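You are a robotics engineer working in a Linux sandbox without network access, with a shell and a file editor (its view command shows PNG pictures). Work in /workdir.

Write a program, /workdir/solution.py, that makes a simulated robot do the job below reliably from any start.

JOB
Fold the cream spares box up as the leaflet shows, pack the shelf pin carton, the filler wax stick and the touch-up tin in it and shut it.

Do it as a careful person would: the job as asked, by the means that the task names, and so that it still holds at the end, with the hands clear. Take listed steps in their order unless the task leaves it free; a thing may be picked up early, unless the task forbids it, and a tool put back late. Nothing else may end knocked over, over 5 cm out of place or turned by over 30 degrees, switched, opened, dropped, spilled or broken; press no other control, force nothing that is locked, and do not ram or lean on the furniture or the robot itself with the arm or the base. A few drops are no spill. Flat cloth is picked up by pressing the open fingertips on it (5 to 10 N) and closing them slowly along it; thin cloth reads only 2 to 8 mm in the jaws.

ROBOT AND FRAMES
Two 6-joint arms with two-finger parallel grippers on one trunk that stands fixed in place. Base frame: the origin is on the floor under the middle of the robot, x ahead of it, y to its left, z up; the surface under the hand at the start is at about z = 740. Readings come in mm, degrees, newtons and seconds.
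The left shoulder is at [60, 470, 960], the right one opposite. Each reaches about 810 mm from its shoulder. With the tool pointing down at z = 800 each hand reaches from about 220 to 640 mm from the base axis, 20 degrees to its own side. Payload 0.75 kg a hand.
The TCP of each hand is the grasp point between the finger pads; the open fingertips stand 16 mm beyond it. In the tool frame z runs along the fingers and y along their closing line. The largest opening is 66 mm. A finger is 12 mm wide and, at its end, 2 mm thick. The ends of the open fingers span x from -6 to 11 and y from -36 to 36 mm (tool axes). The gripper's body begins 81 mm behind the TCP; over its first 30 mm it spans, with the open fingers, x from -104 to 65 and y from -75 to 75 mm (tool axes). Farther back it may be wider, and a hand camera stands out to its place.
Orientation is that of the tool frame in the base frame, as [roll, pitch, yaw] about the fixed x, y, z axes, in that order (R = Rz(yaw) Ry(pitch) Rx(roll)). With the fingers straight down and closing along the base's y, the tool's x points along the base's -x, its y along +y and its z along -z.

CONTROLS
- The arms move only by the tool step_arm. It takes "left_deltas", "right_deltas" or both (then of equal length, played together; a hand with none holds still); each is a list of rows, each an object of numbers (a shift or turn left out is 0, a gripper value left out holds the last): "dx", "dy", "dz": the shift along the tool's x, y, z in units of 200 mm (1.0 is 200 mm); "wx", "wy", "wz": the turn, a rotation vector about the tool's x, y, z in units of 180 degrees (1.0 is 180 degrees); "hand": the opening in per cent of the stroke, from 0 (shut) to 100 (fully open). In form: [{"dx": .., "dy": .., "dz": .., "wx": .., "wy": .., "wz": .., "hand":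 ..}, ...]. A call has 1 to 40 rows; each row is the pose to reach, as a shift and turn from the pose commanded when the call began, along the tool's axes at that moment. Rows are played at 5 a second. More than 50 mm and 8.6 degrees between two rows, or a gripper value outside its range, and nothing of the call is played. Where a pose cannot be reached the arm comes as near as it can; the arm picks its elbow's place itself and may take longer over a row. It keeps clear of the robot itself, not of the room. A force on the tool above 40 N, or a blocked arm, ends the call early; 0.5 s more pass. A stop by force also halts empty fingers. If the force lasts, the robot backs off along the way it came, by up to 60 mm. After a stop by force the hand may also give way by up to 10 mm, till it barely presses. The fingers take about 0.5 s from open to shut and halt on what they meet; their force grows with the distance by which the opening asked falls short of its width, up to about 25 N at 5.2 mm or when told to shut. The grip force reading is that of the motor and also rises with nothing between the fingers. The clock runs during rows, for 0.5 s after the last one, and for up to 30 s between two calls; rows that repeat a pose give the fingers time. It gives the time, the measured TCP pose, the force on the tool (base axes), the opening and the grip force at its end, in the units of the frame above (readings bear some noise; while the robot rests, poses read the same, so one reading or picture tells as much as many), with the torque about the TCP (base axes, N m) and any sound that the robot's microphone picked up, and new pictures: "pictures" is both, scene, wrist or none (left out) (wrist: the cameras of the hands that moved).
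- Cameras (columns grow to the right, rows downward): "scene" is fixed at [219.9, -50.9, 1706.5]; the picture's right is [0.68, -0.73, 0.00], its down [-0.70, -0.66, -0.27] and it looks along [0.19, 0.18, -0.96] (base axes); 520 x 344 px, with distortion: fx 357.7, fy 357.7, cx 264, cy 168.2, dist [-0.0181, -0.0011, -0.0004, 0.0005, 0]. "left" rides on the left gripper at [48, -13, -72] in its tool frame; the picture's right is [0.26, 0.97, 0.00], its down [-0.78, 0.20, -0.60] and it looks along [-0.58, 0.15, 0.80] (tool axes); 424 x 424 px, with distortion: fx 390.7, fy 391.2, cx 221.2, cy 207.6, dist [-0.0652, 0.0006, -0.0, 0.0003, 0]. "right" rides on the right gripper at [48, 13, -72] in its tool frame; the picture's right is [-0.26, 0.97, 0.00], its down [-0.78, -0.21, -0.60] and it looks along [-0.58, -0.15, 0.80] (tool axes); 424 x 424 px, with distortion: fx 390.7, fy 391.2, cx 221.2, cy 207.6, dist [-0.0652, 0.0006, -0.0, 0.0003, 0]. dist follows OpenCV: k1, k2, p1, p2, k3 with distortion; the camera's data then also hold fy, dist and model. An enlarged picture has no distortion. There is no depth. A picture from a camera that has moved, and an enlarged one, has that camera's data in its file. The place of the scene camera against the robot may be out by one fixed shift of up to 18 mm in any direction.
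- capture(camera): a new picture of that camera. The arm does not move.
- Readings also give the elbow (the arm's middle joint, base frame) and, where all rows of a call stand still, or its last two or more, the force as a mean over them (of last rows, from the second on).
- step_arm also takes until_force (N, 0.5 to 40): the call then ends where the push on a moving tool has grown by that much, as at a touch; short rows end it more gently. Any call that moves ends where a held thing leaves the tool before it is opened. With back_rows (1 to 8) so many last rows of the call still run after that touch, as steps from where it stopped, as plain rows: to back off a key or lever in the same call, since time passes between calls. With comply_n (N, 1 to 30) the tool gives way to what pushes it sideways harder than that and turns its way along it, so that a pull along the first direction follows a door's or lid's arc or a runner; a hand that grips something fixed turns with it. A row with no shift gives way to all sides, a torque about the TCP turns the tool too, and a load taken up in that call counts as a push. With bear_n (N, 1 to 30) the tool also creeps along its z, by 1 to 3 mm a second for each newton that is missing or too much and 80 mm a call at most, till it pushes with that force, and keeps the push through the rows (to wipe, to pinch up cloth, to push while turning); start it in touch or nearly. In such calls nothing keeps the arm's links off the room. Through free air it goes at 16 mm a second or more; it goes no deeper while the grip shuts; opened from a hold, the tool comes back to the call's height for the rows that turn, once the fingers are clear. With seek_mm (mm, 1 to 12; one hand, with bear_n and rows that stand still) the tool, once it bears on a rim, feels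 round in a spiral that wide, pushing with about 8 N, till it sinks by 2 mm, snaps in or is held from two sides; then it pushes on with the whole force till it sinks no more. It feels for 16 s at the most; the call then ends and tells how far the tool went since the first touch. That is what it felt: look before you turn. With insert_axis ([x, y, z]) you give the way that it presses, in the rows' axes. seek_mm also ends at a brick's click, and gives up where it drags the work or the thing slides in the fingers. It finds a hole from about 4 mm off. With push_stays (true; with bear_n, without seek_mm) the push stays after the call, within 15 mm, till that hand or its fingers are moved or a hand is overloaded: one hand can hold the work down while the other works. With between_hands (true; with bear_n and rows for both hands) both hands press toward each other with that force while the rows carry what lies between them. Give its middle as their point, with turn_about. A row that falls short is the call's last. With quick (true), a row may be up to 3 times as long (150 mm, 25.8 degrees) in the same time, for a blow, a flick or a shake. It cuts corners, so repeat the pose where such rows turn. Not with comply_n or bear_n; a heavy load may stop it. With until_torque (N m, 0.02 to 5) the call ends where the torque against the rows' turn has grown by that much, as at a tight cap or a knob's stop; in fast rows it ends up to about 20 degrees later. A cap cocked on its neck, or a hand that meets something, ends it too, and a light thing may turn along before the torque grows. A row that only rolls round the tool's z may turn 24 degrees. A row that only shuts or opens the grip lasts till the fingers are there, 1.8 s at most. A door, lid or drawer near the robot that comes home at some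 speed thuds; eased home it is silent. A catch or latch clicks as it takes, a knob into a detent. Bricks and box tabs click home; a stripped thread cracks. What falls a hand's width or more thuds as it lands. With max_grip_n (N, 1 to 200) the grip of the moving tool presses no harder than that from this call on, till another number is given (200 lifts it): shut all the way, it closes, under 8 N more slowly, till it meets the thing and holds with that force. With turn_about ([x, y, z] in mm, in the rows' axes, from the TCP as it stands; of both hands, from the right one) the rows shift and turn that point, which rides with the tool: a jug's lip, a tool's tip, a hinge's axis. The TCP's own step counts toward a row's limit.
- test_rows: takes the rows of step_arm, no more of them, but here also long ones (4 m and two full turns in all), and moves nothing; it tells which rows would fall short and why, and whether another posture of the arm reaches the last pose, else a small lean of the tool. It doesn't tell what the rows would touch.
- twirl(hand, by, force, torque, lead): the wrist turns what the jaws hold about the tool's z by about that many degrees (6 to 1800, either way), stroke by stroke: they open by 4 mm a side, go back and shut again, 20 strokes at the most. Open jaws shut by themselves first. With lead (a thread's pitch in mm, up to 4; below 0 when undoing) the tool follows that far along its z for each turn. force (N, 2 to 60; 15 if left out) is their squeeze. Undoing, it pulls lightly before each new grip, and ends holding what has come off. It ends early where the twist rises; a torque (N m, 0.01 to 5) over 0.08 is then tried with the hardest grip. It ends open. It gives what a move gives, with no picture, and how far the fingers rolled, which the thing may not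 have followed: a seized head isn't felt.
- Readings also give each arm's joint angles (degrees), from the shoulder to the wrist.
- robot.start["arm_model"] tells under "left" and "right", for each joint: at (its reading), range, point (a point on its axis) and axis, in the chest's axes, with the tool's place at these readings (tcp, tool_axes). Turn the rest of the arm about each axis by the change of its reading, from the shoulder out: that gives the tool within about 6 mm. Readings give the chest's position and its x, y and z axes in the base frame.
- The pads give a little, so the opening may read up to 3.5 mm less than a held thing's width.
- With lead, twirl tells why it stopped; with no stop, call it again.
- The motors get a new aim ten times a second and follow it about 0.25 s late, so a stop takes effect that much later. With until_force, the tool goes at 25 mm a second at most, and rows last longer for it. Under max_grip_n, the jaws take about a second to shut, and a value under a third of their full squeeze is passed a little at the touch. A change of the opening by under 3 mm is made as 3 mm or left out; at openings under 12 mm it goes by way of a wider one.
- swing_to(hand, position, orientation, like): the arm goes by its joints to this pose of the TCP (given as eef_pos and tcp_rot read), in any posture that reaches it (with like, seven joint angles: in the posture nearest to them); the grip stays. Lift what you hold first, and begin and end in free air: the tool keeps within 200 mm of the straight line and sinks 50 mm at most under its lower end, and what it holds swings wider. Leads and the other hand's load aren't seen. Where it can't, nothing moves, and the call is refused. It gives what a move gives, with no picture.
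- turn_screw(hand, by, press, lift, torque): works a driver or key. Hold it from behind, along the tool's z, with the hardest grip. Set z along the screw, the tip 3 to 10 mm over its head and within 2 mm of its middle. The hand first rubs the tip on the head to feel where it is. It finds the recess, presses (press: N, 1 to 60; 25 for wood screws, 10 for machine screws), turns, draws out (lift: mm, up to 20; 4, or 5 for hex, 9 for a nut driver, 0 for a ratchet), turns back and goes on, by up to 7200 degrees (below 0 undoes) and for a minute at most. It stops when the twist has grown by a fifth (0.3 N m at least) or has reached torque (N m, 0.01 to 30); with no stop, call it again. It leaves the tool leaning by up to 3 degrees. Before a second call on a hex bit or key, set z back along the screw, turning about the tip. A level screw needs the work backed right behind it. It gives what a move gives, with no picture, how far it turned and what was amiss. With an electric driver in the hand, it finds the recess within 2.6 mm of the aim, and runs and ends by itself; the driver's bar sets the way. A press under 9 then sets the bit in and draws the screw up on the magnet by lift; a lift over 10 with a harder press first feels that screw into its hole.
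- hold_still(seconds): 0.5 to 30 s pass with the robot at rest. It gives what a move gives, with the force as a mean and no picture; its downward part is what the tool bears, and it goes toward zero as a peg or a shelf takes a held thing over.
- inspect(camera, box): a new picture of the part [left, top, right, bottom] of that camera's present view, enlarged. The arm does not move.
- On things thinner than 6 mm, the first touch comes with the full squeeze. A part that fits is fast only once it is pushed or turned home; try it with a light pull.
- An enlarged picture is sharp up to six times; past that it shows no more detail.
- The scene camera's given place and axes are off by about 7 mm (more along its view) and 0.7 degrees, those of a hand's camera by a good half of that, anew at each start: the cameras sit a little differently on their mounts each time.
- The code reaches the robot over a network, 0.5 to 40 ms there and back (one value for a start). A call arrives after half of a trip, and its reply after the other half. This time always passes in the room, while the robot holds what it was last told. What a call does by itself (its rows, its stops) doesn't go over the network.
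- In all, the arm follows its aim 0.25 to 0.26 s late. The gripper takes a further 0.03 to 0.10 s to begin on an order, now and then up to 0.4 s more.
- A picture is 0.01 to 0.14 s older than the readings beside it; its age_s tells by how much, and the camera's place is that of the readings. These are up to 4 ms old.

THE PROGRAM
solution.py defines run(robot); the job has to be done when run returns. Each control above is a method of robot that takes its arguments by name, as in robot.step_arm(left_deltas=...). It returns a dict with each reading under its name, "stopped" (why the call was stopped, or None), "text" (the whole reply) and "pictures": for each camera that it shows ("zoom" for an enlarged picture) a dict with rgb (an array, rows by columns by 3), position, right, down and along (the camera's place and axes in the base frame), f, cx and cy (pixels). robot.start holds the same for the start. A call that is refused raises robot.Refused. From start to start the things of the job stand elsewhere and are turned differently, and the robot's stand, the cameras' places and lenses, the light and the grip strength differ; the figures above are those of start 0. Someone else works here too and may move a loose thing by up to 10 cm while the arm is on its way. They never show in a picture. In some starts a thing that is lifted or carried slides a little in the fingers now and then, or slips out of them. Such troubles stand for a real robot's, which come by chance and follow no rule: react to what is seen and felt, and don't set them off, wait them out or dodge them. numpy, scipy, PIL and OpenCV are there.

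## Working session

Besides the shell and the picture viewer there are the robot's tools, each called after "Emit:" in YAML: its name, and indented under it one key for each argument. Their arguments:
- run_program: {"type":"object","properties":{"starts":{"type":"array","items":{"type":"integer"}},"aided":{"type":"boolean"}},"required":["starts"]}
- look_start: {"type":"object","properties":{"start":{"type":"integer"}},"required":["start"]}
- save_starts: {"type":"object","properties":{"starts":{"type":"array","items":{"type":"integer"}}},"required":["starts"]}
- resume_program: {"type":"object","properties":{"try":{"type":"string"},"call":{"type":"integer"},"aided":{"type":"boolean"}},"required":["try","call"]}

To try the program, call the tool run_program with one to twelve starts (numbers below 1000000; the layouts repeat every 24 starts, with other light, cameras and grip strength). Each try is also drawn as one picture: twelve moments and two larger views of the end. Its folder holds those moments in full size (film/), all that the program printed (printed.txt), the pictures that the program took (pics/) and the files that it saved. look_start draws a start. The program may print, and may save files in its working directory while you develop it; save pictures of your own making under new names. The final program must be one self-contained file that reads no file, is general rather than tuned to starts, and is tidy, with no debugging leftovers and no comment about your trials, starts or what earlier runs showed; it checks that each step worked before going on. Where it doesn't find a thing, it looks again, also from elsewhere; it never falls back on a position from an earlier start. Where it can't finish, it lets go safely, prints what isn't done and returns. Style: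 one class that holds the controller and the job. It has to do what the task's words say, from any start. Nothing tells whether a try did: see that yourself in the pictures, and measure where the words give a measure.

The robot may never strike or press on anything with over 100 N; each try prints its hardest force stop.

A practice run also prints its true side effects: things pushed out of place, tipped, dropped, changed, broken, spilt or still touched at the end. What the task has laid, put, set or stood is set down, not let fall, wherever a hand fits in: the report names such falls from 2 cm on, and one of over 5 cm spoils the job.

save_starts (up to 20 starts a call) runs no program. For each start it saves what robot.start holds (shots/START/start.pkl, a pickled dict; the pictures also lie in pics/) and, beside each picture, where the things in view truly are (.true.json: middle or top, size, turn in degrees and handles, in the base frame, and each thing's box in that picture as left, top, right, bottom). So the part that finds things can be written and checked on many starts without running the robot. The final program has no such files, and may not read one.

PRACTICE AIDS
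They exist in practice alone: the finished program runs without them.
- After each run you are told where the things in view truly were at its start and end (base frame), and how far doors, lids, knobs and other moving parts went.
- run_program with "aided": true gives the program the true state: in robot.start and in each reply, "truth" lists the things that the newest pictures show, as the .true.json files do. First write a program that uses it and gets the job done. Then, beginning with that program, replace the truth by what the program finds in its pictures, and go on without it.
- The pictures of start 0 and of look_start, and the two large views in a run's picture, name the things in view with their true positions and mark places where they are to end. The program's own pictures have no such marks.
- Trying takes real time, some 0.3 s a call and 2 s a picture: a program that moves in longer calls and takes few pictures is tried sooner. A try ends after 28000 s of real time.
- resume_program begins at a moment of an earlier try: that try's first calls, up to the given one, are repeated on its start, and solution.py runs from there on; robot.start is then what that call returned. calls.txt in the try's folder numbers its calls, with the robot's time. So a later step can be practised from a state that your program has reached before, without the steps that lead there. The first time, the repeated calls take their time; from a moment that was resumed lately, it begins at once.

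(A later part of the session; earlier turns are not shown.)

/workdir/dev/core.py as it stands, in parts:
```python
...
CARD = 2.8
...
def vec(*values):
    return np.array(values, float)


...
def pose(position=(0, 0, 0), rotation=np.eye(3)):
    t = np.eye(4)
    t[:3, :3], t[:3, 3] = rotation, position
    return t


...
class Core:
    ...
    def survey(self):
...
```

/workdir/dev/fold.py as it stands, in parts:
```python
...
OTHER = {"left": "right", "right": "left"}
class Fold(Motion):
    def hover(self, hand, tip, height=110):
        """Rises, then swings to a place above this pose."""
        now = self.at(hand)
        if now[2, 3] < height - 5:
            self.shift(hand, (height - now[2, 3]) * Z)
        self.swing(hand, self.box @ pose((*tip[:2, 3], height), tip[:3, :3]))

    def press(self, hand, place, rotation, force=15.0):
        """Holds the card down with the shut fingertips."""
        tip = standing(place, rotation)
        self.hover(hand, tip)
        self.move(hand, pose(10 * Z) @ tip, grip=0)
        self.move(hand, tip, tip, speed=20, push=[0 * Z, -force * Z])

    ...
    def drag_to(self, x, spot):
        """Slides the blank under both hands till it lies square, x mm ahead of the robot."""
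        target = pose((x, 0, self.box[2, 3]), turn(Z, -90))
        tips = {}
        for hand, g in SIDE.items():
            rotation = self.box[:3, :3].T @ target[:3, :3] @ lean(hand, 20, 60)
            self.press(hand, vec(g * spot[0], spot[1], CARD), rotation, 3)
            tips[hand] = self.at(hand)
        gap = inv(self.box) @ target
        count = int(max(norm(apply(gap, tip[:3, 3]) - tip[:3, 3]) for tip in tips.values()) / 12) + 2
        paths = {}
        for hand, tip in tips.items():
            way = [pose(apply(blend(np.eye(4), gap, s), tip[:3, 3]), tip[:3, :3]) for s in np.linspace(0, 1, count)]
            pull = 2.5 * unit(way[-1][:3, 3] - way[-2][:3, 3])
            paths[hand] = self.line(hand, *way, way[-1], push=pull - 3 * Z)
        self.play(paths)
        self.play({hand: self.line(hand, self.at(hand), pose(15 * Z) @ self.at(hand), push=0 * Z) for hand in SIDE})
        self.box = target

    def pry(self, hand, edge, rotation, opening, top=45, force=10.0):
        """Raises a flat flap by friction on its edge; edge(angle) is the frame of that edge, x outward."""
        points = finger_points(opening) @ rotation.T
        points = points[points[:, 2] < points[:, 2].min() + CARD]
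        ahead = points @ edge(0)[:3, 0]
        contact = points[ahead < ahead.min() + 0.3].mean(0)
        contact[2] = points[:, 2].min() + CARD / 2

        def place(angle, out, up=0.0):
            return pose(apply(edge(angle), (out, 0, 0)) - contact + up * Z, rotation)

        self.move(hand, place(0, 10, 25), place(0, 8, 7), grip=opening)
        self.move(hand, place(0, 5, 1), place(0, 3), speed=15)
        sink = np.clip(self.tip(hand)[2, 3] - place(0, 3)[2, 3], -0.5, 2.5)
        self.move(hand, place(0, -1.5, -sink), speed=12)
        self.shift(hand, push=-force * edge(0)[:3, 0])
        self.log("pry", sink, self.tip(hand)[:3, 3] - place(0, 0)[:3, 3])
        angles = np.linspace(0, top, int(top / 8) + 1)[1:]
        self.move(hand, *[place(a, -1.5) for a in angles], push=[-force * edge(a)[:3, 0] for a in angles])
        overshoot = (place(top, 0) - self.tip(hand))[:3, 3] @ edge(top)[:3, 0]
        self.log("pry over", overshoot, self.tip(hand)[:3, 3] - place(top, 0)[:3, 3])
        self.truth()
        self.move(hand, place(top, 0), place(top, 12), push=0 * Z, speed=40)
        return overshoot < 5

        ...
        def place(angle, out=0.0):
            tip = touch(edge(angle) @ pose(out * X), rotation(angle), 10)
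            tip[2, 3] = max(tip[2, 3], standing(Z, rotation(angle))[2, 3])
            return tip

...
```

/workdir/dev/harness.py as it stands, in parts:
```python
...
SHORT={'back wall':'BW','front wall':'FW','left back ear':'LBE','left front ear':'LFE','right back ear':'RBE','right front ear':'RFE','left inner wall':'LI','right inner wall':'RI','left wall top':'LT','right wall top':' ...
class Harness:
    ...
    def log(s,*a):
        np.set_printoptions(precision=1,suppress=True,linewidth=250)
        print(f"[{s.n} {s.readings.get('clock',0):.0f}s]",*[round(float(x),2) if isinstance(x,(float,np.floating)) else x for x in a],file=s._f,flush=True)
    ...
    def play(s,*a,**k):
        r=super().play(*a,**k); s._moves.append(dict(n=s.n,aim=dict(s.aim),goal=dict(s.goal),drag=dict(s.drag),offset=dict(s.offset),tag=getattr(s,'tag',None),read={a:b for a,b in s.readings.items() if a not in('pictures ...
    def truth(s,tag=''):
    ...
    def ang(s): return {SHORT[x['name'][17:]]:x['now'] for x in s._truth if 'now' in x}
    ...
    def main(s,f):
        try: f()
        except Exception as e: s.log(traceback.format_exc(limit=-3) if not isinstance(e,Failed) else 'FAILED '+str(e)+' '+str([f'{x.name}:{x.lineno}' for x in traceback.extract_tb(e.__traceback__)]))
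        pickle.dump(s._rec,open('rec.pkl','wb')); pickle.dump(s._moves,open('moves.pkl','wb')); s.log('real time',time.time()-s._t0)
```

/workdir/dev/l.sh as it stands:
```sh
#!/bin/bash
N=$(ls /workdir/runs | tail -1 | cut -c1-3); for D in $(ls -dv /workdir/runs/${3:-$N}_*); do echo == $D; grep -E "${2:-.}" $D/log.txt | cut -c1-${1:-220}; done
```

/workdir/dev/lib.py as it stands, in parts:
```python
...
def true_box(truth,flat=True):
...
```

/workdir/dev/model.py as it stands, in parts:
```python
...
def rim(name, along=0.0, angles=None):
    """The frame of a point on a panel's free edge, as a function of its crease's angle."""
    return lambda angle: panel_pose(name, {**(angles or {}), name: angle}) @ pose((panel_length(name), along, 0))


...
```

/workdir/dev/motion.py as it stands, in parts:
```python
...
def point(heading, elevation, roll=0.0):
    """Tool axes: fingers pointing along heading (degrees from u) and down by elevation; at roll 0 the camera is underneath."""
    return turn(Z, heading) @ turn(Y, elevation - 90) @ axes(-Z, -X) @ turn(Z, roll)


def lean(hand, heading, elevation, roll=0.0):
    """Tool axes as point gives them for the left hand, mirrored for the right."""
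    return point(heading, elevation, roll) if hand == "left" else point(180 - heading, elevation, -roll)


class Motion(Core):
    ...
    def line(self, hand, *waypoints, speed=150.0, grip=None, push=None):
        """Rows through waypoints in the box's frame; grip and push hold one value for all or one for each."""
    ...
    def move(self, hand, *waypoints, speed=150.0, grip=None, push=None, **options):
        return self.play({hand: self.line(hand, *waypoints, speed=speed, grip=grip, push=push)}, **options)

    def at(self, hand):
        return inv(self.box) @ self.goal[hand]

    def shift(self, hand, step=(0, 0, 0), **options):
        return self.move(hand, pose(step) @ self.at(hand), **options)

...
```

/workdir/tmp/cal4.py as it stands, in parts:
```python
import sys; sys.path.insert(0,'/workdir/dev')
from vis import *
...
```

Emit:
resume_program:
  try: "017_start18"
  call: 31
  aided: true

```text
start 18: the program ran to its end; ended at 206 s after 96 calls; force stops 0; side effects: sp box is still touched; picture: runs/023_start18/film.png
truly, at the start (base frame, mm): cream spares box middle [371.0, -6.0, 741.0], turned -90.0 degrees; shelf pin carton middle [312.0, 276.0, 749.0], turned -107.0 degrees; cream spares box inside top [375.0, -6.0, 743.0], turned -90.0 degrees; filler wax stick middle [486.0, 245.0, 748.0], turned 90.0 degrees; touch-up tin middle [296.0, -285.0, 750.0], turned 113.0 degrees; cream spares box left front ear middle [288.0, 108.0, 741.0], turned to -0.0 degrees (shut 90.0, open 0.0); cream spares box left wall top middle [371.0, 152.0, 741.0], turned to 0.0 degrees (shut 90.0, open 0.0); cream spares box left outer wall middle [371.0, 118.0, 741.0], turned to -0.0 degrees (shut 90.0, open 0.0); cream spares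 box left inner wall middle [371.0, 185.0, 741.0], turned to 0.0 degrees (shut 90.0, open 0.0); cream spares box left back ear middle [454.0, 107.0, 741.0], turned to 0.0 degrees (shut 90.0, open 0.0); cream spares box front wall middle [286.0, -6.0, 741.0], turned to 0.0 degrees (shut 90.0, open 0.0); cream spares box right front ear middle [287.0, -119.0, 741.0], turned to -0.0 degrees (shut 90.0, open 0.0); cream spares box right outer wall middle [370.0, -130.0, 741.0], turned to -0.0 degrees (shut 90.0, open 0.0); cream spares box back wall middle [455.0, -6.0, 741.0], turned to -0.0 degrees (shut 90.0, open 0.0); cream spares box right wall top middle [370.0, -164.0, 741.0], turned to 0.0 degrees (shut 90.0, open 0.0); cream spares box left lid wing middle [539.0, 98.0, 741.0], turned to 0.0 degrees (shut 90.0, open 0.0)
truly, at the end (base frame, mm): cream spares box middle [378.0, 6.0, 741.0], turned -94.0 degrees; shelf pin carton middle [312.0, 276.0, 749.0], turned -107.0 degrees; cream spares box inside top [382.0, 6.0, 743.0], turned -94.0 degrees; filler wax stick middle [486.0, 245.0, 748.0], turned 90.0 degrees; touch-up tin middle [296.0, -285.0, 750.0], turned 113.0 degrees; cream spares box back wall middle [462.0, 0.0, 742.0], turned to 0.0 degrees (shut 90.0, open 0.0); cream spares box front wall middle [294.0, 12.0, 742.0], turned to 0.4 degrees (shut 90.0, open 0.0); cream spares box left back ear middle [467.0, 93.0, 765.0], turned to 83.2 degrees (shut 90.0, open 0.0); cream spares box left front ear middle [302.0, 125.0, 742.0], turned to 0.3 degrees (shut 90.0, open 0.0); cream spares box lid middle [545.0, -5.0, 742.0], turned to -0.0 degrees (shut 90.0, open 0.0); cream spares box right outer wall middle [369.0, -118.0, 742.0], turned to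 0.1 degrees (shut 90.0, open 0.0); cream spares box left outer wall middle [386.0, 130.0, 742.0], turned to 0.1 degrees (shut 90.0, open 0.0); cream spares box right front ear middle [287.0, -102.0, 742.0], turned to 0.0 degrees (shut 90.0, open 0.0); cream spares box right wall top middle [367.0, -151.0, 742.0], turned to 0.1 degrees (shut 90.0, open 0.0); cream spares box left wall top middle [388.0, 164.0, 742.0], turned to 0.0 degrees (shut 90.0, open 0.0); cream spares box right lid wing middle [538.0, -109.0, 742.0], turned to 0.0 degrees (shut 90.0, open 0.0)
truly, parts that move: cream spares box left front ear turns from 90 (shut) to 0 (open) degrees: -0 at the start, -0 to 0.3 on the way, 0.3 at the end; cream spares box left wall top turns from 90 (shut) to 0 (open) degrees: 0 at the start, 0 to 0.1 on the way, 0 at the end; cream spares box left outer wall turns from 90 (shut) to 0 (open) degrees: -0 at the start, -0 to 0.3 on the way, 0.1 at the end; cream spares box left inner wall turns from 90 (shut) to 0 (open) degrees: 0 at the start, 0 to 0 on the way, 0 at the end; cream spares box left back ear turns from 90 (shut) to 0 (open) degrees: 0 at the start, 0 to 172 on the way, 83.2 at the end; cream spares box front wall turns from 90 (shut) to 0 (open) degrees: 0 at the start, 0 to 0.4 on the way, 0.4 at the end; cream spares box right front ear turns from 90 (shut) to 0 (open) degrees: -0 at the start, -0 to -0 on the way, 0 at the end; cream spares box right outer wall turns from 90 (shut) to 0 (open) degrees: -0 at the start, -0 to 0.1 on the way, 0.1 at the end
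```

```bash
cd /workdir && dev/l.sh
```

```text
== /workdir/runs/023_start18
[31 35s] resumed /workdir/runs/017_start18/ck_31_cal_35.4_335.pkl 35.4_335
[39 48s] TRUTH locate  | box err [ 2.5 26.3] -0.69 tilt 0 z 742.0
[45 57s] TRUTH locate  | box err [-0.1  0.1] 0.05 tilt 0 z 742.0
[49 62s] pry 0.2 [0.5 0.2 0.3]
[50 64s] pry over 0.39 [-3.4 -0.3 -4. ]
[50 64s] TRUTH  LBE=39 | box err [ 0. -0.] 0.07 tilt 0 z 742.0
[54 72s] TRUTH top LBE=172 | box err [ 0. -0.] 0.07 tilt 0 z 742.0
[54 72s] top l tip [-52.5  77.9   8.8] err [-2.5 -1.1 -1.7] rot [-0.4  0.2  0.2] F [-6.6 -6.8  5.3] w 0.0
[56 83s] TRUTH sprung LBE=103 | box err [ 0. -0.] 0.07 tilt 0 z 742.0
[58 86s] CHECKPOINT ear1 58
[64 96s] TRUTH locate LBE=79 | box err [0.  0.5] 0.07 tilt 0 z 742.0
[68 101s] pry 0.56 [-1.1  1.7  0.6]
[69 102s] pry over 0.76 [ 4.   1.4 -5.1]
[69 102s] TRUTH  LBE=79 RBE=37 | box err [-0.  0.] 0.0 tilt 0 z 742.0
[73 111s] TRUTH top LBE=79 RBE=172 | box err [-0.3  0. ] -0.04 tilt 0 z 742.0
[73 111s] top r tip [52.4 79.3  8.7] err [ 2.4  0.3 -1.7] rot [-0.2 -0.2 -0.1] F [ 8.6 -6.4  7.9] w 0.0
[75 122s] TRUTH sprung LBE=79 RBE=103 | box err [-0.5  0. ] 0.08 tilt 0 z 742.0
[77 125s] CHECKPOINT ear2 77
[81 132s] TRUTH locate LBE=83 RBE=103 | box err [ 0.5 -0.1] 0.09 tilt 0 z 741.0
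[85 138s] ear r tip [90.  80.4 36.4] err [ 0.1 -0.6 -1. ] rot [ 0.   0.1 -0.1] F [-0.5  1.1  1.7] w 35.9
[87 142s] TRUTH raised BW=5 LBE=83 RBE=90 | box err [  3.7 -14. ] -8.36 tilt 0 z 741.0
[87 142s] raised r tip [104.5  48.8  37.5] err [14.6 20.7 -0.7] rot [ 0.7 -0.2 -3.2] F [-2.9 14.  -3.2] w 2.7
[91 152s] TRUTH locate LBE=83 RBE=91 | box err [  2.9 -10.2] -6.44 tilt 0 z 742.0
[92 153s] CHECKPOINT back 92
[102 168s] TRUTH locate LBE=83 RBE=91 | box err [  1.9 -10. ] -1.15 tilt 0 z 742.0
[103 169s] CHECKPOINT drag 103
[109 179s] TRUTH locate LBE=83 RBE=91 | box err [-1.1  0.7] -0.29 tilt 0 z 741.0
[113 184s] pry -0.25 [-1.4  5.9 -0.5]
[114 186s] pry over 12.97 [-10.4   8.8 -10.2]
[114 186s] TRUTH  LBE=83 RBE=91 | box err [-1.1  5.2] -0.95 tilt 0 z 741.0
[115 188s] TRUTH locate LBE=83 RBE=91 | box err [-1.1  5.2] -0.95 tilt 0 z 741.0
[119 192s] pry 1.32 [ 2.3  0.3 -0.4]
[120 195s] pry over 13.3 [-10.5   7.4 -11.2]
[120 195s] TRUTH  LBE=83 RBE=91 | box err [-0.7  2.8] -1.56 tilt 0 z 741.0
[121 196s] TRUTH locate LBE=83 RBE=91 | box err [-0.7  2.8] -1.56 tilt 0 z 741.0
[125 201s] pry 0.34 [ 1.1 -0.1 -0.4]
[126 204s] pry over 10.78 [-10.    8.1  -8. ]
[126 204s] TRUTH  LBE=83 RBE=91 | box err [-0.4  2.8] -0.82 tilt 0 z 741.0
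[127 206s] FAILED the front wall would not lift ['main:55', 'go:14', 'crease_front_wall:140', 'raise_flap:98']
[127 206s] real time 249.8
```

View /workdir/runs/023_start18/film.png

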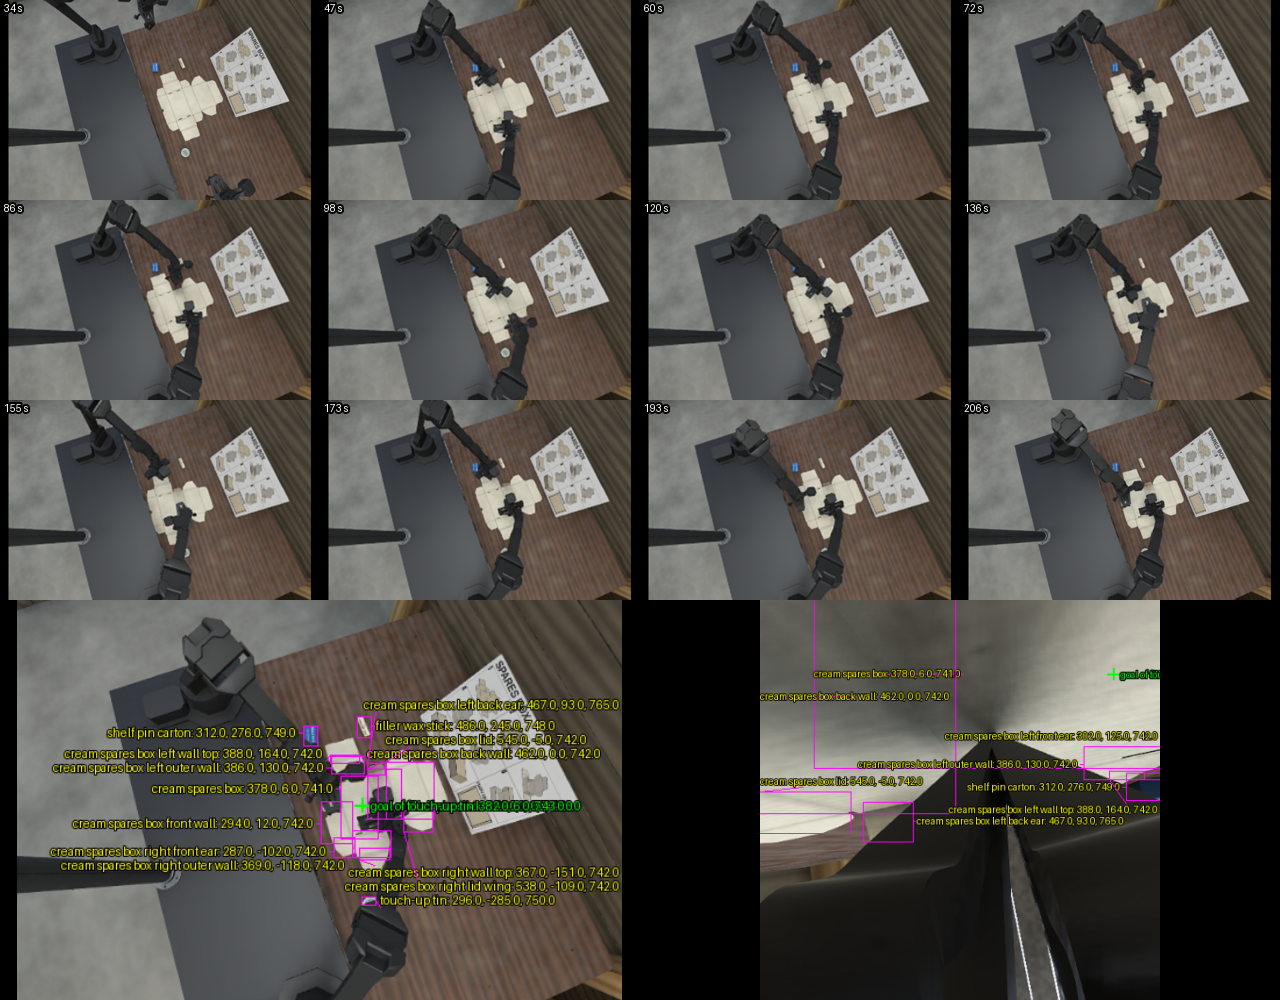

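```bash
cd /workdir && python3 - <<'E'
import re
s=open('dev/fold.py').read()
s=s.replace('''        self.shift(hand, push=-force * edge(0)[:3, 0])
''','''        holder = OTHER[hand]
        hold = self.push[holder] @ self.box[:3, :3]
        self.play({hand: self.line(hand, self.at(hand), push=-force * edge(0)[:3, 0]),
                   holder: self.line(holder, self.at(holder), push=hold + 0.4 * force * edge(0)[:3, 0])})
''')
s=s.replace('''        self.move(hand, place(top, 0), place(top, 12), push=0 * Z, speed=40)
''','''        self.play({hand: self.line(hand, place(top, 0), place(top, 12), push=0 * Z, speed=40),
                   holder: self.line(holder, self.at(holder), push=hold)})
''')
s=s.replace("rotation, 3)","rotation, 7)").replace("pull = 2.5 *","pull = 3.5 *").replace("pull - 3 * Z","pull - 7 * Z")
open('dev/fold.py','w').write(s)
E
cat > solution.py <<'E'
import sys,os; sys.path.insert(0,'/workdir/dev')
from harness import *
from fold import *
class J(Harness,Fold):
    def locate(s): s.truth('locate'); s.box=s.true_box.copy()
    def angle(s,name): return s.ang().get(SHORT[name])
    def go(s):
        k=int(os.getcwd().split('_start')[-1].split('_')[0])//24
        if not s.resumed: s.survey(); s.truth()
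        s.drag_to(410,(150,0)); s.locate()
        s.press("right", vec(-10, 44, CARD), lean("right", 0, 45),18)
        edge = rim("front wall", -25)
        R,o=[(point(90,75,90),25),(point(90,83,90),25),(point(90,68,90),25),(point(90,70,0),0),(point(90,62,0),0),(point(90,75,-90),25)][k]
        s.log('variant',k,R,o)
        s.hover('left', pose(edge(0)[:3, 3], R), 80)
        for f in (10,10,7,13):
            s.locate()
            s.log('RESULT',f,s.pry('left',edge,R,o,16,f))
def run(robot):
    j=J(robot); j.main(j.go)
E
```

```text
(no output)
```

Emit:
run_program:
  starts: [18,42,66,90,114,138]
  aided: true

```text
start 18: the program ran to its end; ended at 87 s after 68 calls; force stops 0; side effects: sp box is still touched; picture: runs/024_start18/film.png
truly, at the start (base frame, mm): cream spares box middle [371.0, -6.0, 741.0], turned -90.0 degrees; shelf pin carton middle [312.0, 276.0, 749.0], turned -107.0 degrees; cream spares box inside top [375.0, -6.0, 743.0], turned -90.0 degrees; filler wax stick middle [486.0, 245.0, 748.0], turned 90.0 degrees; touch-up tin middle [296.0, -285.0, 750.0], turned 113.0 degrees; cream spares box left front ear middle [288.0, 108.0, 741.0], turned to -0.0 degrees (shut 90.0, open 0.0); cream spares box left wall top middle [371.0, 152.0, 741.0], turned to 0.0 degrees (shut 90.0, open 0.0); cream spares box left outer wall middle [371.0, 118.0, 741.0], turned to -0.0 degrees (shut 90.0, open 0.0); cream spares box left inner wall middle [371.0, 185.0, 741.0], turned to 0.0 degrees (shut 90.0, open 0.0); cream spares box left back ear middle [454.0, 107.0, 741.0], turned to 0.0 degrees (shut 90.0, open 0.0); cream spares box front wall middle [286.0, -6.0, 741.0], turned to 0.0 degrees (shut 90.0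, open 0.0); cream spares box right front ear middle [287.0, -119.0, 741.0], turned to -0.0 degrees (shut 90.0, open 0.0); cream spares box right outer wall middle [370.0, -130.0, 741.0], turned to -0.0 degrees (shut 90.0, open 0.0); cream spares box back wall middle [455.0, -6.0, 741.0], turned to -0.0 degrees (shut 90.0, open 0.0); cream spares box right wall top middle [370.0, -164.0, 741.0], turned to 0.0 degrees (shut 90.0, open 0.0); cream spares box left lid wing middle [539.0, 98.0, 741.0], turned to 0.0 degrees (shut 90.0, open 0.0)
truly, at the end (base frame, mm): cream spares box middle [407.0, 4.0, 741.0], turned -91.0 degrees; shelf pin carton middle [312.0, 276.0, 749.0], turned -107.0 degrees; cream spares box inside top [411.0, 4.0, 743.0], turned -91.0 degrees; filler wax stick middle [486.0, 245.0, 748.0], turned 90.0 degrees; touch-up tin middle [296.0, -285.0, 750.0], turned 113.0 degrees; cream spares box back wall middle [492.0, 2.0, 742.0], turned to 0.0 degrees (shut 90.0, open 0.0); cream spares box front wall middle [323.0, 6.0, 742.0], turned to 0.2 degrees (shut 90.0, open 0.0); cream spares box left front ear middle [327.0, 119.0, 742.0], turned to 0.5 degrees (shut 90.0, open 0.0); cream spares box left back ear middle [493.0, 115.0, 742.0], turned to 0.0 degrees (shut 90.0, open 0.0); cream spares box left outer wall middle [410.0, 128.0, 742.0], turned to 0.0 degrees (shut 90.0, open 0.0); cream spares box right back ear middle [488.0, -112.0, 742.0], turned to 0.1 degrees (shut 90.0, open 0.0); cream spares box right outer wall middle [404.0, -120.0, 742.0], turned to 0.1 degrees (shut 90.0, open 0.0); cream spares box lid middle [575.0, 0.0, 742.0], turned to 0.0 degrees (shut 90.0, open 0.0); cream spares box right front ear middle [321.0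, -108.0, 742.0], turned to 0.0 degrees (shut 90.0, open 0.0); cream spares box left wall top middle [411.0, 162.0, 742.0], turned to -0.0 degrees (shut 90.0, open 0.0); cream spares box right wall top middle [403.0, -154.0, 742.0], turned to 0.2 degrees (shut 90.0, open 0.0)
truly, parts that move: cream spares box left front ear turns from 90 (shut) to 0 (open) degrees: -0 at the start, -0 to 0.5 on the way, 0.5 at the end; cream spares box left wall top turns from 90 (shut) to 0 (open) degrees: 0 at the start, 0 to 0.1 on the way, -0 at the end; cream spares box left outer wall turns from 90 (shut) to 0 (open) degrees: -0 at the start, -0 to 0.2 on the way, 0 at the end; cream spares box left inner wall turns from 90 (shut) to 0 (open) degrees: 0 at the start, 0 to 0 on the way, 0 at the end; cream spares box left back ear turns from 90 (shut) to 0 (open) degrees: 0 at the start, 0 to 0 on the way, 0 at the end; cream spares box front wall turns from 90 (shut) to 0 (open) degrees: 0 at the start, 0 to 12 on the way, 0.2 at the end; cream spares box right front ear turns from 90 (shut) to 0 (open) degrees: -0 at the start, -0 to -0 on the way, 0 at the end; cream spares box right outer wall turns from 90 (shut) to 0 (open) degrees: -0 at the start, -0 to 0.2 on the way, 0.1 at the end

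start 42: the program ran to its end; ended at 84 s after 68 calls; force stops 0; side effects: sp box is still touched; picture: runs/024_start42/film.png
truly, at the start (base frame, mm): cream spares box middle [371.0, -6.0, 741.0], turned -90.0 degrees; shelf pin carton middle [312.0, 276.0, 749.0], turned -107.0 degrees; cream spares box inside top [375.0, -6.0, 743.0], turned -90.0 degrees; filler wax stick middle [486.0, 245.0, 748.0], turned 90.0 degrees; touch-up tin middle [296.0, -285.0, 750.0], turned 113.0 degrees; cream spares box right outer wall middle [370.0, -130.0, 741.0], turned to -0.0 degrees (shut 90.0, open 0.0); cream spares box right front ear middle [287.0, -119.0, 741.0], turned to -0.0 degrees (shut 90.0, open 0.0); cream spares box right wall top middle [370.0, -164.0, 741.0], turned to 0.0 degrees (shut 90.0, open 0.0); cream spares box front wall middle [286.0, -6.0, 741.0], turned to 0.0 degrees (shut 90.0, open 0.0); cream spares box left inner wall middle [371.0, 185.0, 741.0], turned to 0.0 degrees (shut 90.0, open 0.0); cream spares box right back ear middle [453.0, -120.0, 741.0], turned to 0.0 degrees (shut 90.0, open 0.0); cream spares box right inner wall middle [370.0, -197.0, 741.0], turned to 0.0 degrees (shut 90.0, open 0.0); cream spares box left wall top middle [371.0, 152.0, 741.0], turned to 0.0 degrees (shut 90.0, open 0.0); cream spares box back wall middle [455.0, -6.0, 741.0], turned to -0.0 degrees (shut 90.0, open 0.0); cream spares box left outer wall middle [371.0, 118.0, 741.0], turned to -0.0 degrees (shut 90.0, open 0.0); cream spares box left front ear middle [288.0, 108.0, 741.0], turned to -0.0 degrees (shut 90.0, open 0.0)
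truly, at the end (base frame, mm): cream spares box middle [407.0, 6.0, 741.0], turned -91.0 degrees; shelf pin carton middle [312.0, 276.0, 749.0], turned -107.0 degrees; cream spares box inside top [411.0, 6.0, 743.0], turned -91.0 degrees; filler wax stick middle [486.0, 245.0, 748.0], turned 90.0 degrees; touch-up tin middle [296.0, -285.0, 750.0], turned 113.0 degrees; cream spares box front wall middle [323.0, 8.0, 742.0], turned to 0.1 degrees (shut 90.0, open 0.0); cream spares box back wall middle [492.0, 4.0, 742.0], turned to 0.0 degrees (shut 90.0, open 0.0); cream spares box left front ear middle [327.0, 121.0, 742.0], turned to 0.0 degrees (shut 90.0, open 0.0); cream spares box left outer wall middle [410.0, 130.0, 742.0], turned to 0.0 degrees (shut 90.0, open 0.0); cream spares box left back ear middle [493.0, 118.0, 742.0], turned to 0.0 degrees (shut 90.0, open 0.0); cream spares box right outer wall middle [405.0, -118.0, 742.0], turned to 0.1 degrees (shut 90.0, open 0.0); cream spares box right back ear middle [488.0, -110.0, 742.0], turned to 0.0 degrees (shut 90.0, open 0.0); cream spares box right front ear middle [322.0, -106.0, 742.0], turned to 0.0 degrees (shut 90.0, open 0.0); cream spares box lid middle [575.0, 2.0, 742.0], turned to 0.0 degrees (shut 90.0, open 0.0); cream spares box left wall top middle [411.0, 164.0, 742.0], turned to -0.0 degrees (shut 90.0, open 0.0); cream spares box right wall top middle [404.0, -152.0, 742.0], turned to 0.2 degrees (shut 90.0, open 0.0)
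truly, parts that move: cream spares box right outer wall turns from 90 (shut) to 0 (open) degrees: -0 at the start, -0 to 0.3 on the way, 0.1 at the end; cream spares box right front ear turns from 90 (shut) to 0 (open) degrees: -0 at the start, -0 to -0 on the way, 0 at the end; cream spares box right wall top turns from 90 (shut) to 0 (open) degrees: 0 at the start, 0 to 0.2 on the way, 0.2 at the end; cream spares box front wall turns from 90 (shut) to 0 (open) degrees: 0 at the start, 0 to 12 on the way, 0.1 at the end; cream spares box left inner wall turns from 90 (shut) to 0 (open) degrees: 0 at the start, 0 to 0 on the way, 0 at the end; cream spares box right back ear turns from 90 (shut) to 0 (open) degrees: 0 at the start, 0 to 0 on the way, 0 at the end; cream spares box right inner wall turns from 90 (shut) to 0 (open) degrees: 0 at the start, 0 to 0 on the way, 0 at the end; cream spares box left wall top turns from 90 (shut) to 0 (open) degrees: 0 at the start, 0 to 0.1 on the way, -0 at the end

start 66: the program ran to its end; ended at 86 s after 68 calls; force stops 0; side effects: sp box is still touched; picture: runs/024_start66/film.png
truly, at the start (base frame, mm): cream spares box middle [371.0, -6.0, 741.0], turned -90.0 degrees; shelf pin carton middle [312.0, 276.0, 749.0], turned -107.0 degrees; cream spares box inside top [375.0, -6.0, 743.0], turned -90.0 degrees; filler wax stick middle [486.0, 245.0, 748.0], turned 90.0 degrees; touch-up tin middle [296.0, -285.0, 750.0], turned 113.0 degrees; cream spares box right outer wall middle [370.0, -130.0, 741.0], turned to -0.0 degrees (shut 90.0, open 0.0); cream spares box right front ear middle [287.0, -119.0, 741.0], turned to -0.0 degrees (shut 90.0, open 0.0); cream spares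 box right wall top middle [370.0, -164.0, 741.0], turned to 0.0 degrees (shut 90.0, open 0.0); cream spares box front wall middle [286.0, -6.0, 741.0], turned to 0.0 degrees (shut 90.0, open 0.0); cream spares box right back ear middle [453.0, -120.0, 741.0], turned to 0.0 degrees (shut 90.0, open 0.0); cream spares box right inner wall middle [370.0, -197.0, 741.0], turned to 0.0 degrees (shut 90.0, open 0.0); cream spares box back wall middle [455.0, -6.0, 741.0], turned to -0.0 degrees (shut 90.0, open 0.0); cream spares box left front ear middle [288.0, 108.0, 741.0], turned to -0.0 degrees (shut 90.0, open 0.0); cream spares box left outer wall middle [371.0, 118.0, 741.0], turned to -0.0 degrees (shut 90.0, open 0.0); cream spares box right lid wing middle [538.0, -111.0, 741.0], turned to 0.0 degrees (shut 90.0, open 0.0); cream spares box lid middle [538.0, -7.0, 741.0], turned to -0.0 degrees (shut 90.0, open 0.0)
truly, at the end (base frame, mm): cream spares box middle [405.0, 5.0, 741.0], turned -91.0 degrees; shelf pin carton middle [312.0, 276.0, 749.0], turned -107.0 degrees; cream spares box inside top [409.0, 5.0, 743.0], turned -91.0 degrees; filler wax stick middle [486.0, 245.0, 748.0], turned 90.0 degrees; touch-up tin middle [296.0, -285.0, 750.0], turned 113.0 degrees; cream spares box back wall middle [490.0, 3.0, 742.0], turned to 0.1 degrees (shut 90.0, open 0.0); cream spares box front wall middle [321.0, 7.0, 742.0], turned to 0.1 degrees (shut 90.0, open 0.0); cream spares box left front ear middle [325.0, 121.0, 742.0], turned to 0.0 degrees (shut 90.0, open 0.0); cream spares box left back ear middle [491.0, 117.0, 742.0], turned to 0.0 degrees (shut 90.0, open 0.0); cream spares box left outer wall middle [408.0, 129.0, 742.0], turned to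 0.1 degrees (shut 90.0, open 0.0); cream spares box right back ear middle [486.0, -110.0, 742.0], turned to 0.1 degrees (shut 90.0, open 0.0); cream spares box lid middle [573.0, 1.0, 742.0], turned to -0.1 degrees (shut 90.0, open 0.0); cream spares box right outer wall middle [402.0, -119.0, 742.0], turned to 0.0 degrees (shut 90.0, open 0.0); cream spares box right front ear middle [319.0, -106.0, 742.0], turned to 0.0 degrees (shut 90.0, open 0.0); cream spares box left wall top middle [409.0, 163.0, 742.0], turned to -0.0 degrees (shut 90.0, open 0.0); cream spares box left lid wing middle [575.0, 106.0, 742.0], turned to 0.0 degrees (shut 90.0, open 0.0)
truly, parts that move: cream spares box right outer wall turns from 90 (shut) to 0 (open) degrees: -0 at the start, -0 to 0.1 on the way, 0 at the end; cream spares box right front ear turns from 90 (shut) to 0 (open) degrees: -0 at the start, -0 to -0 on the way, 0 at the end; cream spares box right wall top turns from 90 (shut) to 0 (open) degrees: 0 at the start, 0 to 0.2 on the way, 0.2 at the end; cream spares box front wall turns from 90 (shut) to 0 (open) degrees: 0 at the start, 0 to 11.5 on the way, 0.1 at the end; cream spares box right back ear turns from 90 (shut) to 0 (open) degrees: 0 at the start, 0 to 0.1 on the way, 0.1 at the end; cream spares box right inner wall turns from 90 (shut) to 0 (open) degrees: 0 at the start, 0 to 0 on the way, -0 at the end; cream spares box back wall turns from 90 (shut) to 0 (open) degrees: -0 at the start, -0 to 0.3 on the way, 0.1 at the end; cream spares box left front ear turns from 90 (shut) to 0 (open) degrees: -0 at the start, -0 to -0 on the way, 0 at the end

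start 90: the program ran to its end; ended at 85 s after 68 calls; force stops 0; side effects: sp box is still touched; picture: runs/024_start90/film.png
truly, at the start (base frame, mm): cream spares box middle [371.0, -6.0, 741.0], turned -90.0 degrees; shelf pin carton middle [312.0, 276.0, 749.0], turned -107.0 degrees; cream spares box inside top [375.0, -6.0, 743.0], turned -90.0 degrees; filler wax stick middle [486.0, 245.0, 748.0], turned 90.0 degrees; touch-up tin middle [296.0, -285.0, 750.0], turned 113.0 degrees; cream spares box left inner wall middle [371.0, 185.0, 741.0], turned to 0.0 degrees (shut 90.0, open 0.0); cream spares box left wall top middle [371.0, 152.0, 741.0], turned to 0.0 degrees (shut 90.0, open 0.0); cream spares box left outer wall middle [371.0, 118.0, 741.0], turned to -0.0 degrees (shut 90.0, open 0.0); cream spares box right outer wall middle [370.0, -130.0, 741.0], turned to -0.0 degrees (shut 90.0, open 0.0); cream spares box right front ear middle [287.0, -119.0, 741.0], turned to -0.0 degrees (shut 90.0, open 0.0); cream spares box left front ear middle [288.0, 108.0, 741.0], turned to -0.0 degrees (shut 90.0, open 0.0); cream spares box right wall top middle [370.0, -164.0, 741.0], turned to 0.0 degrees (shut 90.0, open 0.0); cream spares box left back ear middle [454.0, 107.0, 741.0], turned to 0.0 degrees (shut 90.0, open 0.0); cream spares box right inner wall middle [370.0, -197.0, 741.0], turned to 0.0 degrees (shut 90.0, open 0.0); cream spares box right back ear middle [453.0, -120.0, 741.0], turned to 0.0 degrees (shut 90.0, open 0.0); cream spares box front wall middle [286.0, -6.0, 741.0], turned to 0.0 degrees (shut 90.0, open 0.0)
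truly, at the end (base frame, mm): cream spares box middle [402.0, 3.0, 741.0], turned -89.0 degrees; shelf pin carton middle [312.0, 276.0, 749.0], turned -107.0 degrees; cream spares box inside top [406.0, 3.0, 743.0], turned -89.0 degrees; filler wax stick middle [486.0, 245.0, 748.0], turned 90.0 degrees; touch-up tin middle [296.0, -285.0, 750.0], turned 113.0 degrees; cream spares box back wall middle [487.0, 4.0, 741.0], turned to 0.0 degrees (shut 90.0, open 0.0); cream spares box front wall middle [318.0, 1.0, 742.0], turned to -0.0 degrees (shut 90.0, open 0.0); cream spares box left front ear middle [317.0, 115.0, 742.0], turned to 0.0 degrees (shut 90.0, open 0.0); cream spares box left back ear middle [484.0, 117.0, 742.0], turned to 0.0 degrees (shut 90.0, open 0.0); cream spares box right back ear middle [487.0, -110.0, 742.0], turned to 0.0 degrees (shut 90.0, open 0.0); cream spares box left outer wall middle [400.0, 127.0, 742.0], turned to 0.0 degrees (shut 90.0, open 0.0); cream spares box lid middle [570.0, 5.0, 742.0], turned to 0.0 degrees (shut 90.0, open 0.0); cream spares box right outer wall middle [404.0, -121.0, 742.0], turned to 0.0 degrees (shut 90.0, open 0.0); cream spares box right front ear middle [321.0, -112.0, 742.0], turned to 0.0 degrees (shut 90.0, open 0.0); cream spares box left wall top middle [400.0, 160.0, 742.0], turned to -0.0 degrees (shut 90.0, open 0.0); cream spares box left lid wing middle [568.0, 109.0, 742.0], turned to 0.0 degrees (shut 90.0, open 0.0)
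truly, parts that move: cream spares box left inner wall turns from 90 (shut) to 0 (open) degrees: 0 at the start, 0 to 0 on the way, 0 at the end; cream spares box left wall top turns from 90 (shut) to 0 (open) degrees: 0 at the start, 0 to 0 on the way, -0 at the end; cream spares box left outer wall turns from 90 (shut) to 0 (open) degrees: -0 at the start, -0 to -0 on the way, 0 at the end; cream spares box right outer wall turns from 90 (shut) to 0 (open) degrees: -0 at the start, -0 to -0 on the way, 0 at the end; cream spares box right front ear turns from 90 (shut) to 0 (open) degrees: -0 at the start, -0 to -0 on the way, 0 at the end; cream spares box left front ear turns from 90 (shut) to 0 (open) degrees: -0 at the start, -0 to -0 on the way, 0 at the end; cream spares box right wall top turns from 90 (shut) to 0 (open) degrees: 0 at the start, 0 to 0.2 on the way, 0.2 at the end; cream spares box left back ear turns from 90 (shut) to 0 (open) degrees: 0 at the start, 0 to 0 on the way, 0 at the end

start 114: the program ran to its end; ended at 86 s after 68 calls; force stops 0; side effects: sp box is still touched; picture: runs/024_start114/film.png
truly, at the start (base frame, mm): cream spares box middle [371.0, -6.0, 741.0], turned -90.0 degrees; shelf pin carton middle [312.0, 276.0, 749.0], turned -107.0 degrees; cream spares box inside top [375.0, -6.0, 743.0], turned -90.0 degrees; filler wax stick middle [486.0, 245.0, 748.0], turned 90.0 degrees; touch-up tin middle [296.0, -285.0, 750.0], turned 113.0 degrees; cream spares box left wall top middle [371.0, 152.0, 741.0], turned to 0.0 degrees (shut 90.0, open 0.0); cream spares box left inner wall middle [371.0, 185.0, 741.0], turned to 0.0 degrees (shut 90.0, open 0.0); cream spares box left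 outer wall middle [371.0, 118.0, 741.0], turned to -0.0 degrees (shut 90.0, open 0.0); cream spares box left back ear middle [454.0, 107.0, 741.0], turned to 0.0 degrees (shut 90.0, open 0.0); cream spares box left front ear middle [288.0, 108.0, 741.0], turned to -0.0 degrees (shut 90.0, open 0.0); cream spares box left lid wing middle [539.0, 98.0, 741.0], turned to 0.0 degrees (shut 90.0, open 0.0); cream spares box right front ear middle [287.0, -119.0, 741.0], turned to -0.0 degrees (shut 90.0, open 0.0); cream spares box back wall middle [455.0, -6.0, 741.0], turned to -0.0 degrees (shut 90.0, open 0.0); cream spares box front wall middle [286.0, -6.0, 741.0], turned to 0.0 degrees (shut 90.0, open 0.0); cream spares box right outer wall middle [370.0, -130.0, 741.0], turned to -0.0 degrees (shut 90.0, open 0.0); cream spares box right wall top middle [370.0, -164.0, 741.0], turned to 0.0 degrees (shut 90.0, open 0.0)
truly, at the end (base frame, mm): cream spares box middle [404.0, 4.0, 741.0], turned -90.0 degrees; shelf pin carton middle [312.0, 276.0, 749.0], turned -107.0 degrees; cream spares box inside top [408.0, 4.0, 743.0], turned -90.0 degrees; filler wax stick middle [486.0, 245.0, 748.0], turned 90.0 degrees; touch-up tin middle [296.0, -285.0, 750.0], turned 113.0 degrees; cream spares box back wall middle [489.0, 5.0, 742.0], turned to 0.0 degrees (shut 90.0, open 0.0); cream spares box front wall middle [320.0, 4.0, 742.0], turned to -0.0 degrees (shut 90.0, open 0.0); cream spares box left front ear middle [321.0, 118.0, 742.0], turned to 0.0 degrees (shut 90.0, open 0.0); cream spares box left back ear middle [487.0, 118.0, 742.0], turned to 0.1 degrees (shut 90.0, open 0.0); cream spares box right back ear middle [488.0, -109.0, 742.0], turned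 to 0.0 degrees (shut 90.0, open 0.0); cream spares box left outer wall middle [404.0, 128.0, 742.0], turned to 0.1 degrees (shut 90.0, open 0.0); cream spares box lid middle [572.0, 5.0, 742.0], turned to -0.0 degrees (shut 90.0, open 0.0); cream spares box right outer wall middle [405.0, -120.0, 742.0], turned to 0.0 degrees (shut 90.0, open 0.0); cream spares box right front ear middle [322.0, -109.0, 742.0], turned to 0.0 degrees (shut 90.0, open 0.0); cream spares box left wall top middle [404.0, 162.0, 742.0], turned to -0.0 degrees (shut 90.0, open 0.0); cream spares box left lid wing middle [572.0, 109.0, 742.0], turned to 0.0 degrees (shut 90.0, open 0.0)
truly, parts that move: cream spares box left wall top turns from 90 (shut) to 0 (open) degrees: 0 at the start, 0 to 0.1 on the way, -0 at the end; cream spares box left inner wall turns from 90 (shut) to 0 (open) degrees: 0 at the start, 0 to 0 on the way, 0 at the end; cream spares box left outer wall turns from 90 (shut) to 0 (open) degrees: -0 at the start, -0 to 0.1 on the way, 0.1 at the end; cream spares box left back ear turns from 90 (shut) to 0 (open) degrees: 0 at the start, 0 to 0.1 on the way, 0.1 at the end; cream spares box left front ear turns from 90 (shut) to 0 (open) degrees: -0 at the start, -0 to -0 on the way, 0 at the end; cream spares box left lid wing turns from 90 (shut) to 0 (open) degrees: 0 at the start, 0 to 0 on the way, 0 at the end; cream spares box right front ear turns from 90 (shut) to 0 (open) degrees: -0 at the start, -0 to -0 on the way, 0 at the end; cream spares box back wall turns from 90 (shut) to 0 (open) degrees: -0 at the start, -0 to -0 on the way, 0 at the end

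start 138: the program ran to its end; ended at 88 s after 68 calls; force stops 0; side effects: sp box is still touched; picture: runs/024_start138/film.png
truly, at the start (base frame, mm): cream spares box middle [371.0, -6.0, 741.0], turned -90.0 degrees; shelf pin carton middle [312.0, 277.0, 749.0], turned -107.0 degrees; cream spares box inside top [375.0, -6.0, 743.0], turned -90.0 degrees; filler wax stick middle [486.0, 245.0, 748.0], turned 90.0 degrees; touch-up tin middle [296.0, -285.0, 750.0], turned 113.0 degrees; cream spares box right outer wall middle [370.0, -130.0, 741.0], turned to -0.0 degrees (shut 90.0, open 0.0); cream spares box left inner wall middle [371.0, 185.0, 741.0], turned to 0.0 degrees (shut 90.0, open 0.0); cream spares box left wall top middle [371.0, 152.0, 741.0], turned to 0.0 degrees (shut 90.0, open 0.0); cream spares box right front ear middle [287.0, -119.0, 741.0], turned to -0.0 degrees (shut 90.0, open 0.0); cream spares box left outer wall middle [371.0, 118.0, 741.0], turned to -0.0 degrees (shut 90.0, open 0.0); cream spares box right wall top middle [370.0, -164.0, 741.0], turned to 0.0 degrees (shut 90.0, open 0.0); cream spares box front wall middle [286.0, -6.0, 741.0], turned to 0.0 degrees (shut 90.0, open 0.0); cream spares box right back ear middle [453.0, -120.0, 741.0], turned to 0.0 degrees (shut 90.0, open 0.0); cream spares box right inner wall middle [370.0, -197.0, 741.0], turned to 0.0 degrees (shut 90.0, open 0.0); cream spares box left front ear middle [288.0, 108.0, 741.0], turned to -0.0 degrees (shut 90.0, open 0.0); cream spares box left back ear middle [454.0, 108.0, 741.0], turned to 0.0 degrees (shut 90.0, open 0.0)
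truly, at the end (base frame, mm): cream spares box middle [395.0, 3.0, 741.0], turned -97.0 degrees; shelf pin carton middle [312.0, 277.0, 749.0], turned -107.0 degrees; cream spares box inside top [399.0, 2.0, 743.0], turned -97.0 degrees; filler wax stick middle [486.0, 245.0, 748.0], turned 90.0 degrees; touch-up tin middle [296.0, -285.0, 750.0], turned 113.0 degrees; cream spares box back wall middle [479.0, -7.0, 742.0], turned to 0.0 degrees (shut 90.0, open 0.0); cream spares box front wall middle [311.0, 13.0, 742.0], turned to 0.3 degrees (shut 90.0, open 0.0); cream spares box left front ear middle [325.0, 125.0, 742.0], turned to 0.0 degrees (shut 90.0, open 0.0); cream spares box left back ear middle [491.0, 106.0, 742.0], turned to 0.0 degrees (shut 90.0, open 0.0); cream spares box left outer wall middle [409.0, 126.0, 742.0], turned to 0.1 degrees (shut 90.0, open 0.0); cream spares box right back ear middle [464.0, -120.0, 742.0], turned to 0.1 degrees (shut 90.0, open 0.0); cream spares box right outer wall middle [381.0, -120.0, 742.0], turned to 0.1 degrees (shut 90.0, open 0.0); cream spares box lid middle [561.0, -16.0, 742.0], turned to -0.0 degrees (shut 90.0, open 0.0); cream spares box right front ear middle [299.0, -100.0, 742.0], turned to 0.0 degrees (shut 90.0, open 0.0); cream spares box left wall top middle [413.0, 160.0, 742.0], turned to -0.0 degrees (shut 90.0, open 0.0); cream spares box right wall top middle [377.0, -154.0, 742.0], turned to 0.2 degrees (shut 90.0, open 0.0)
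truly, parts that move: cream spares box right outer wall turns from 90 (shut) to 0 (open) degrees: -0 at the start, -0 to 0.1 on the way, 0.1 at the end; cream spares box left inner wall turns from 90 (shut) to 0 (open) degrees: 0 at the start, 0 to 0 on the way, 0 at the end; cream spares box left wall top turns from 90 (shut) to 0 (open) degrees: 0 at the start, 0 to 0.1 on the way, -0 at the end; cream spares box right front ear turns from 90 (shut) to 0 (open) degrees: -0 at the start, -0 to -0 on the way, 0 at the end; cream spares box left outer wall turns from 90 (shut) to 0 (open) degrees: -0 at the start, -0 to 0.1 on the way, 0.1 at the end; cream spares box right wall top turns from 90 (shut) to 0 (open) degrees: 0 at the start, 0 to 0.2 on the way, 0.2 at the end; cream spares box front wall turns from 90 (shut) to 0 (open) degrees: 0 at the start, 0 to 10.8 on the way, 0.3 at the end; cream spares box right back ear turns from 90 (shut) to 0 (open) degrees: 0 at the start, 0 to 0.1 on the way, 0.1 at the end
```

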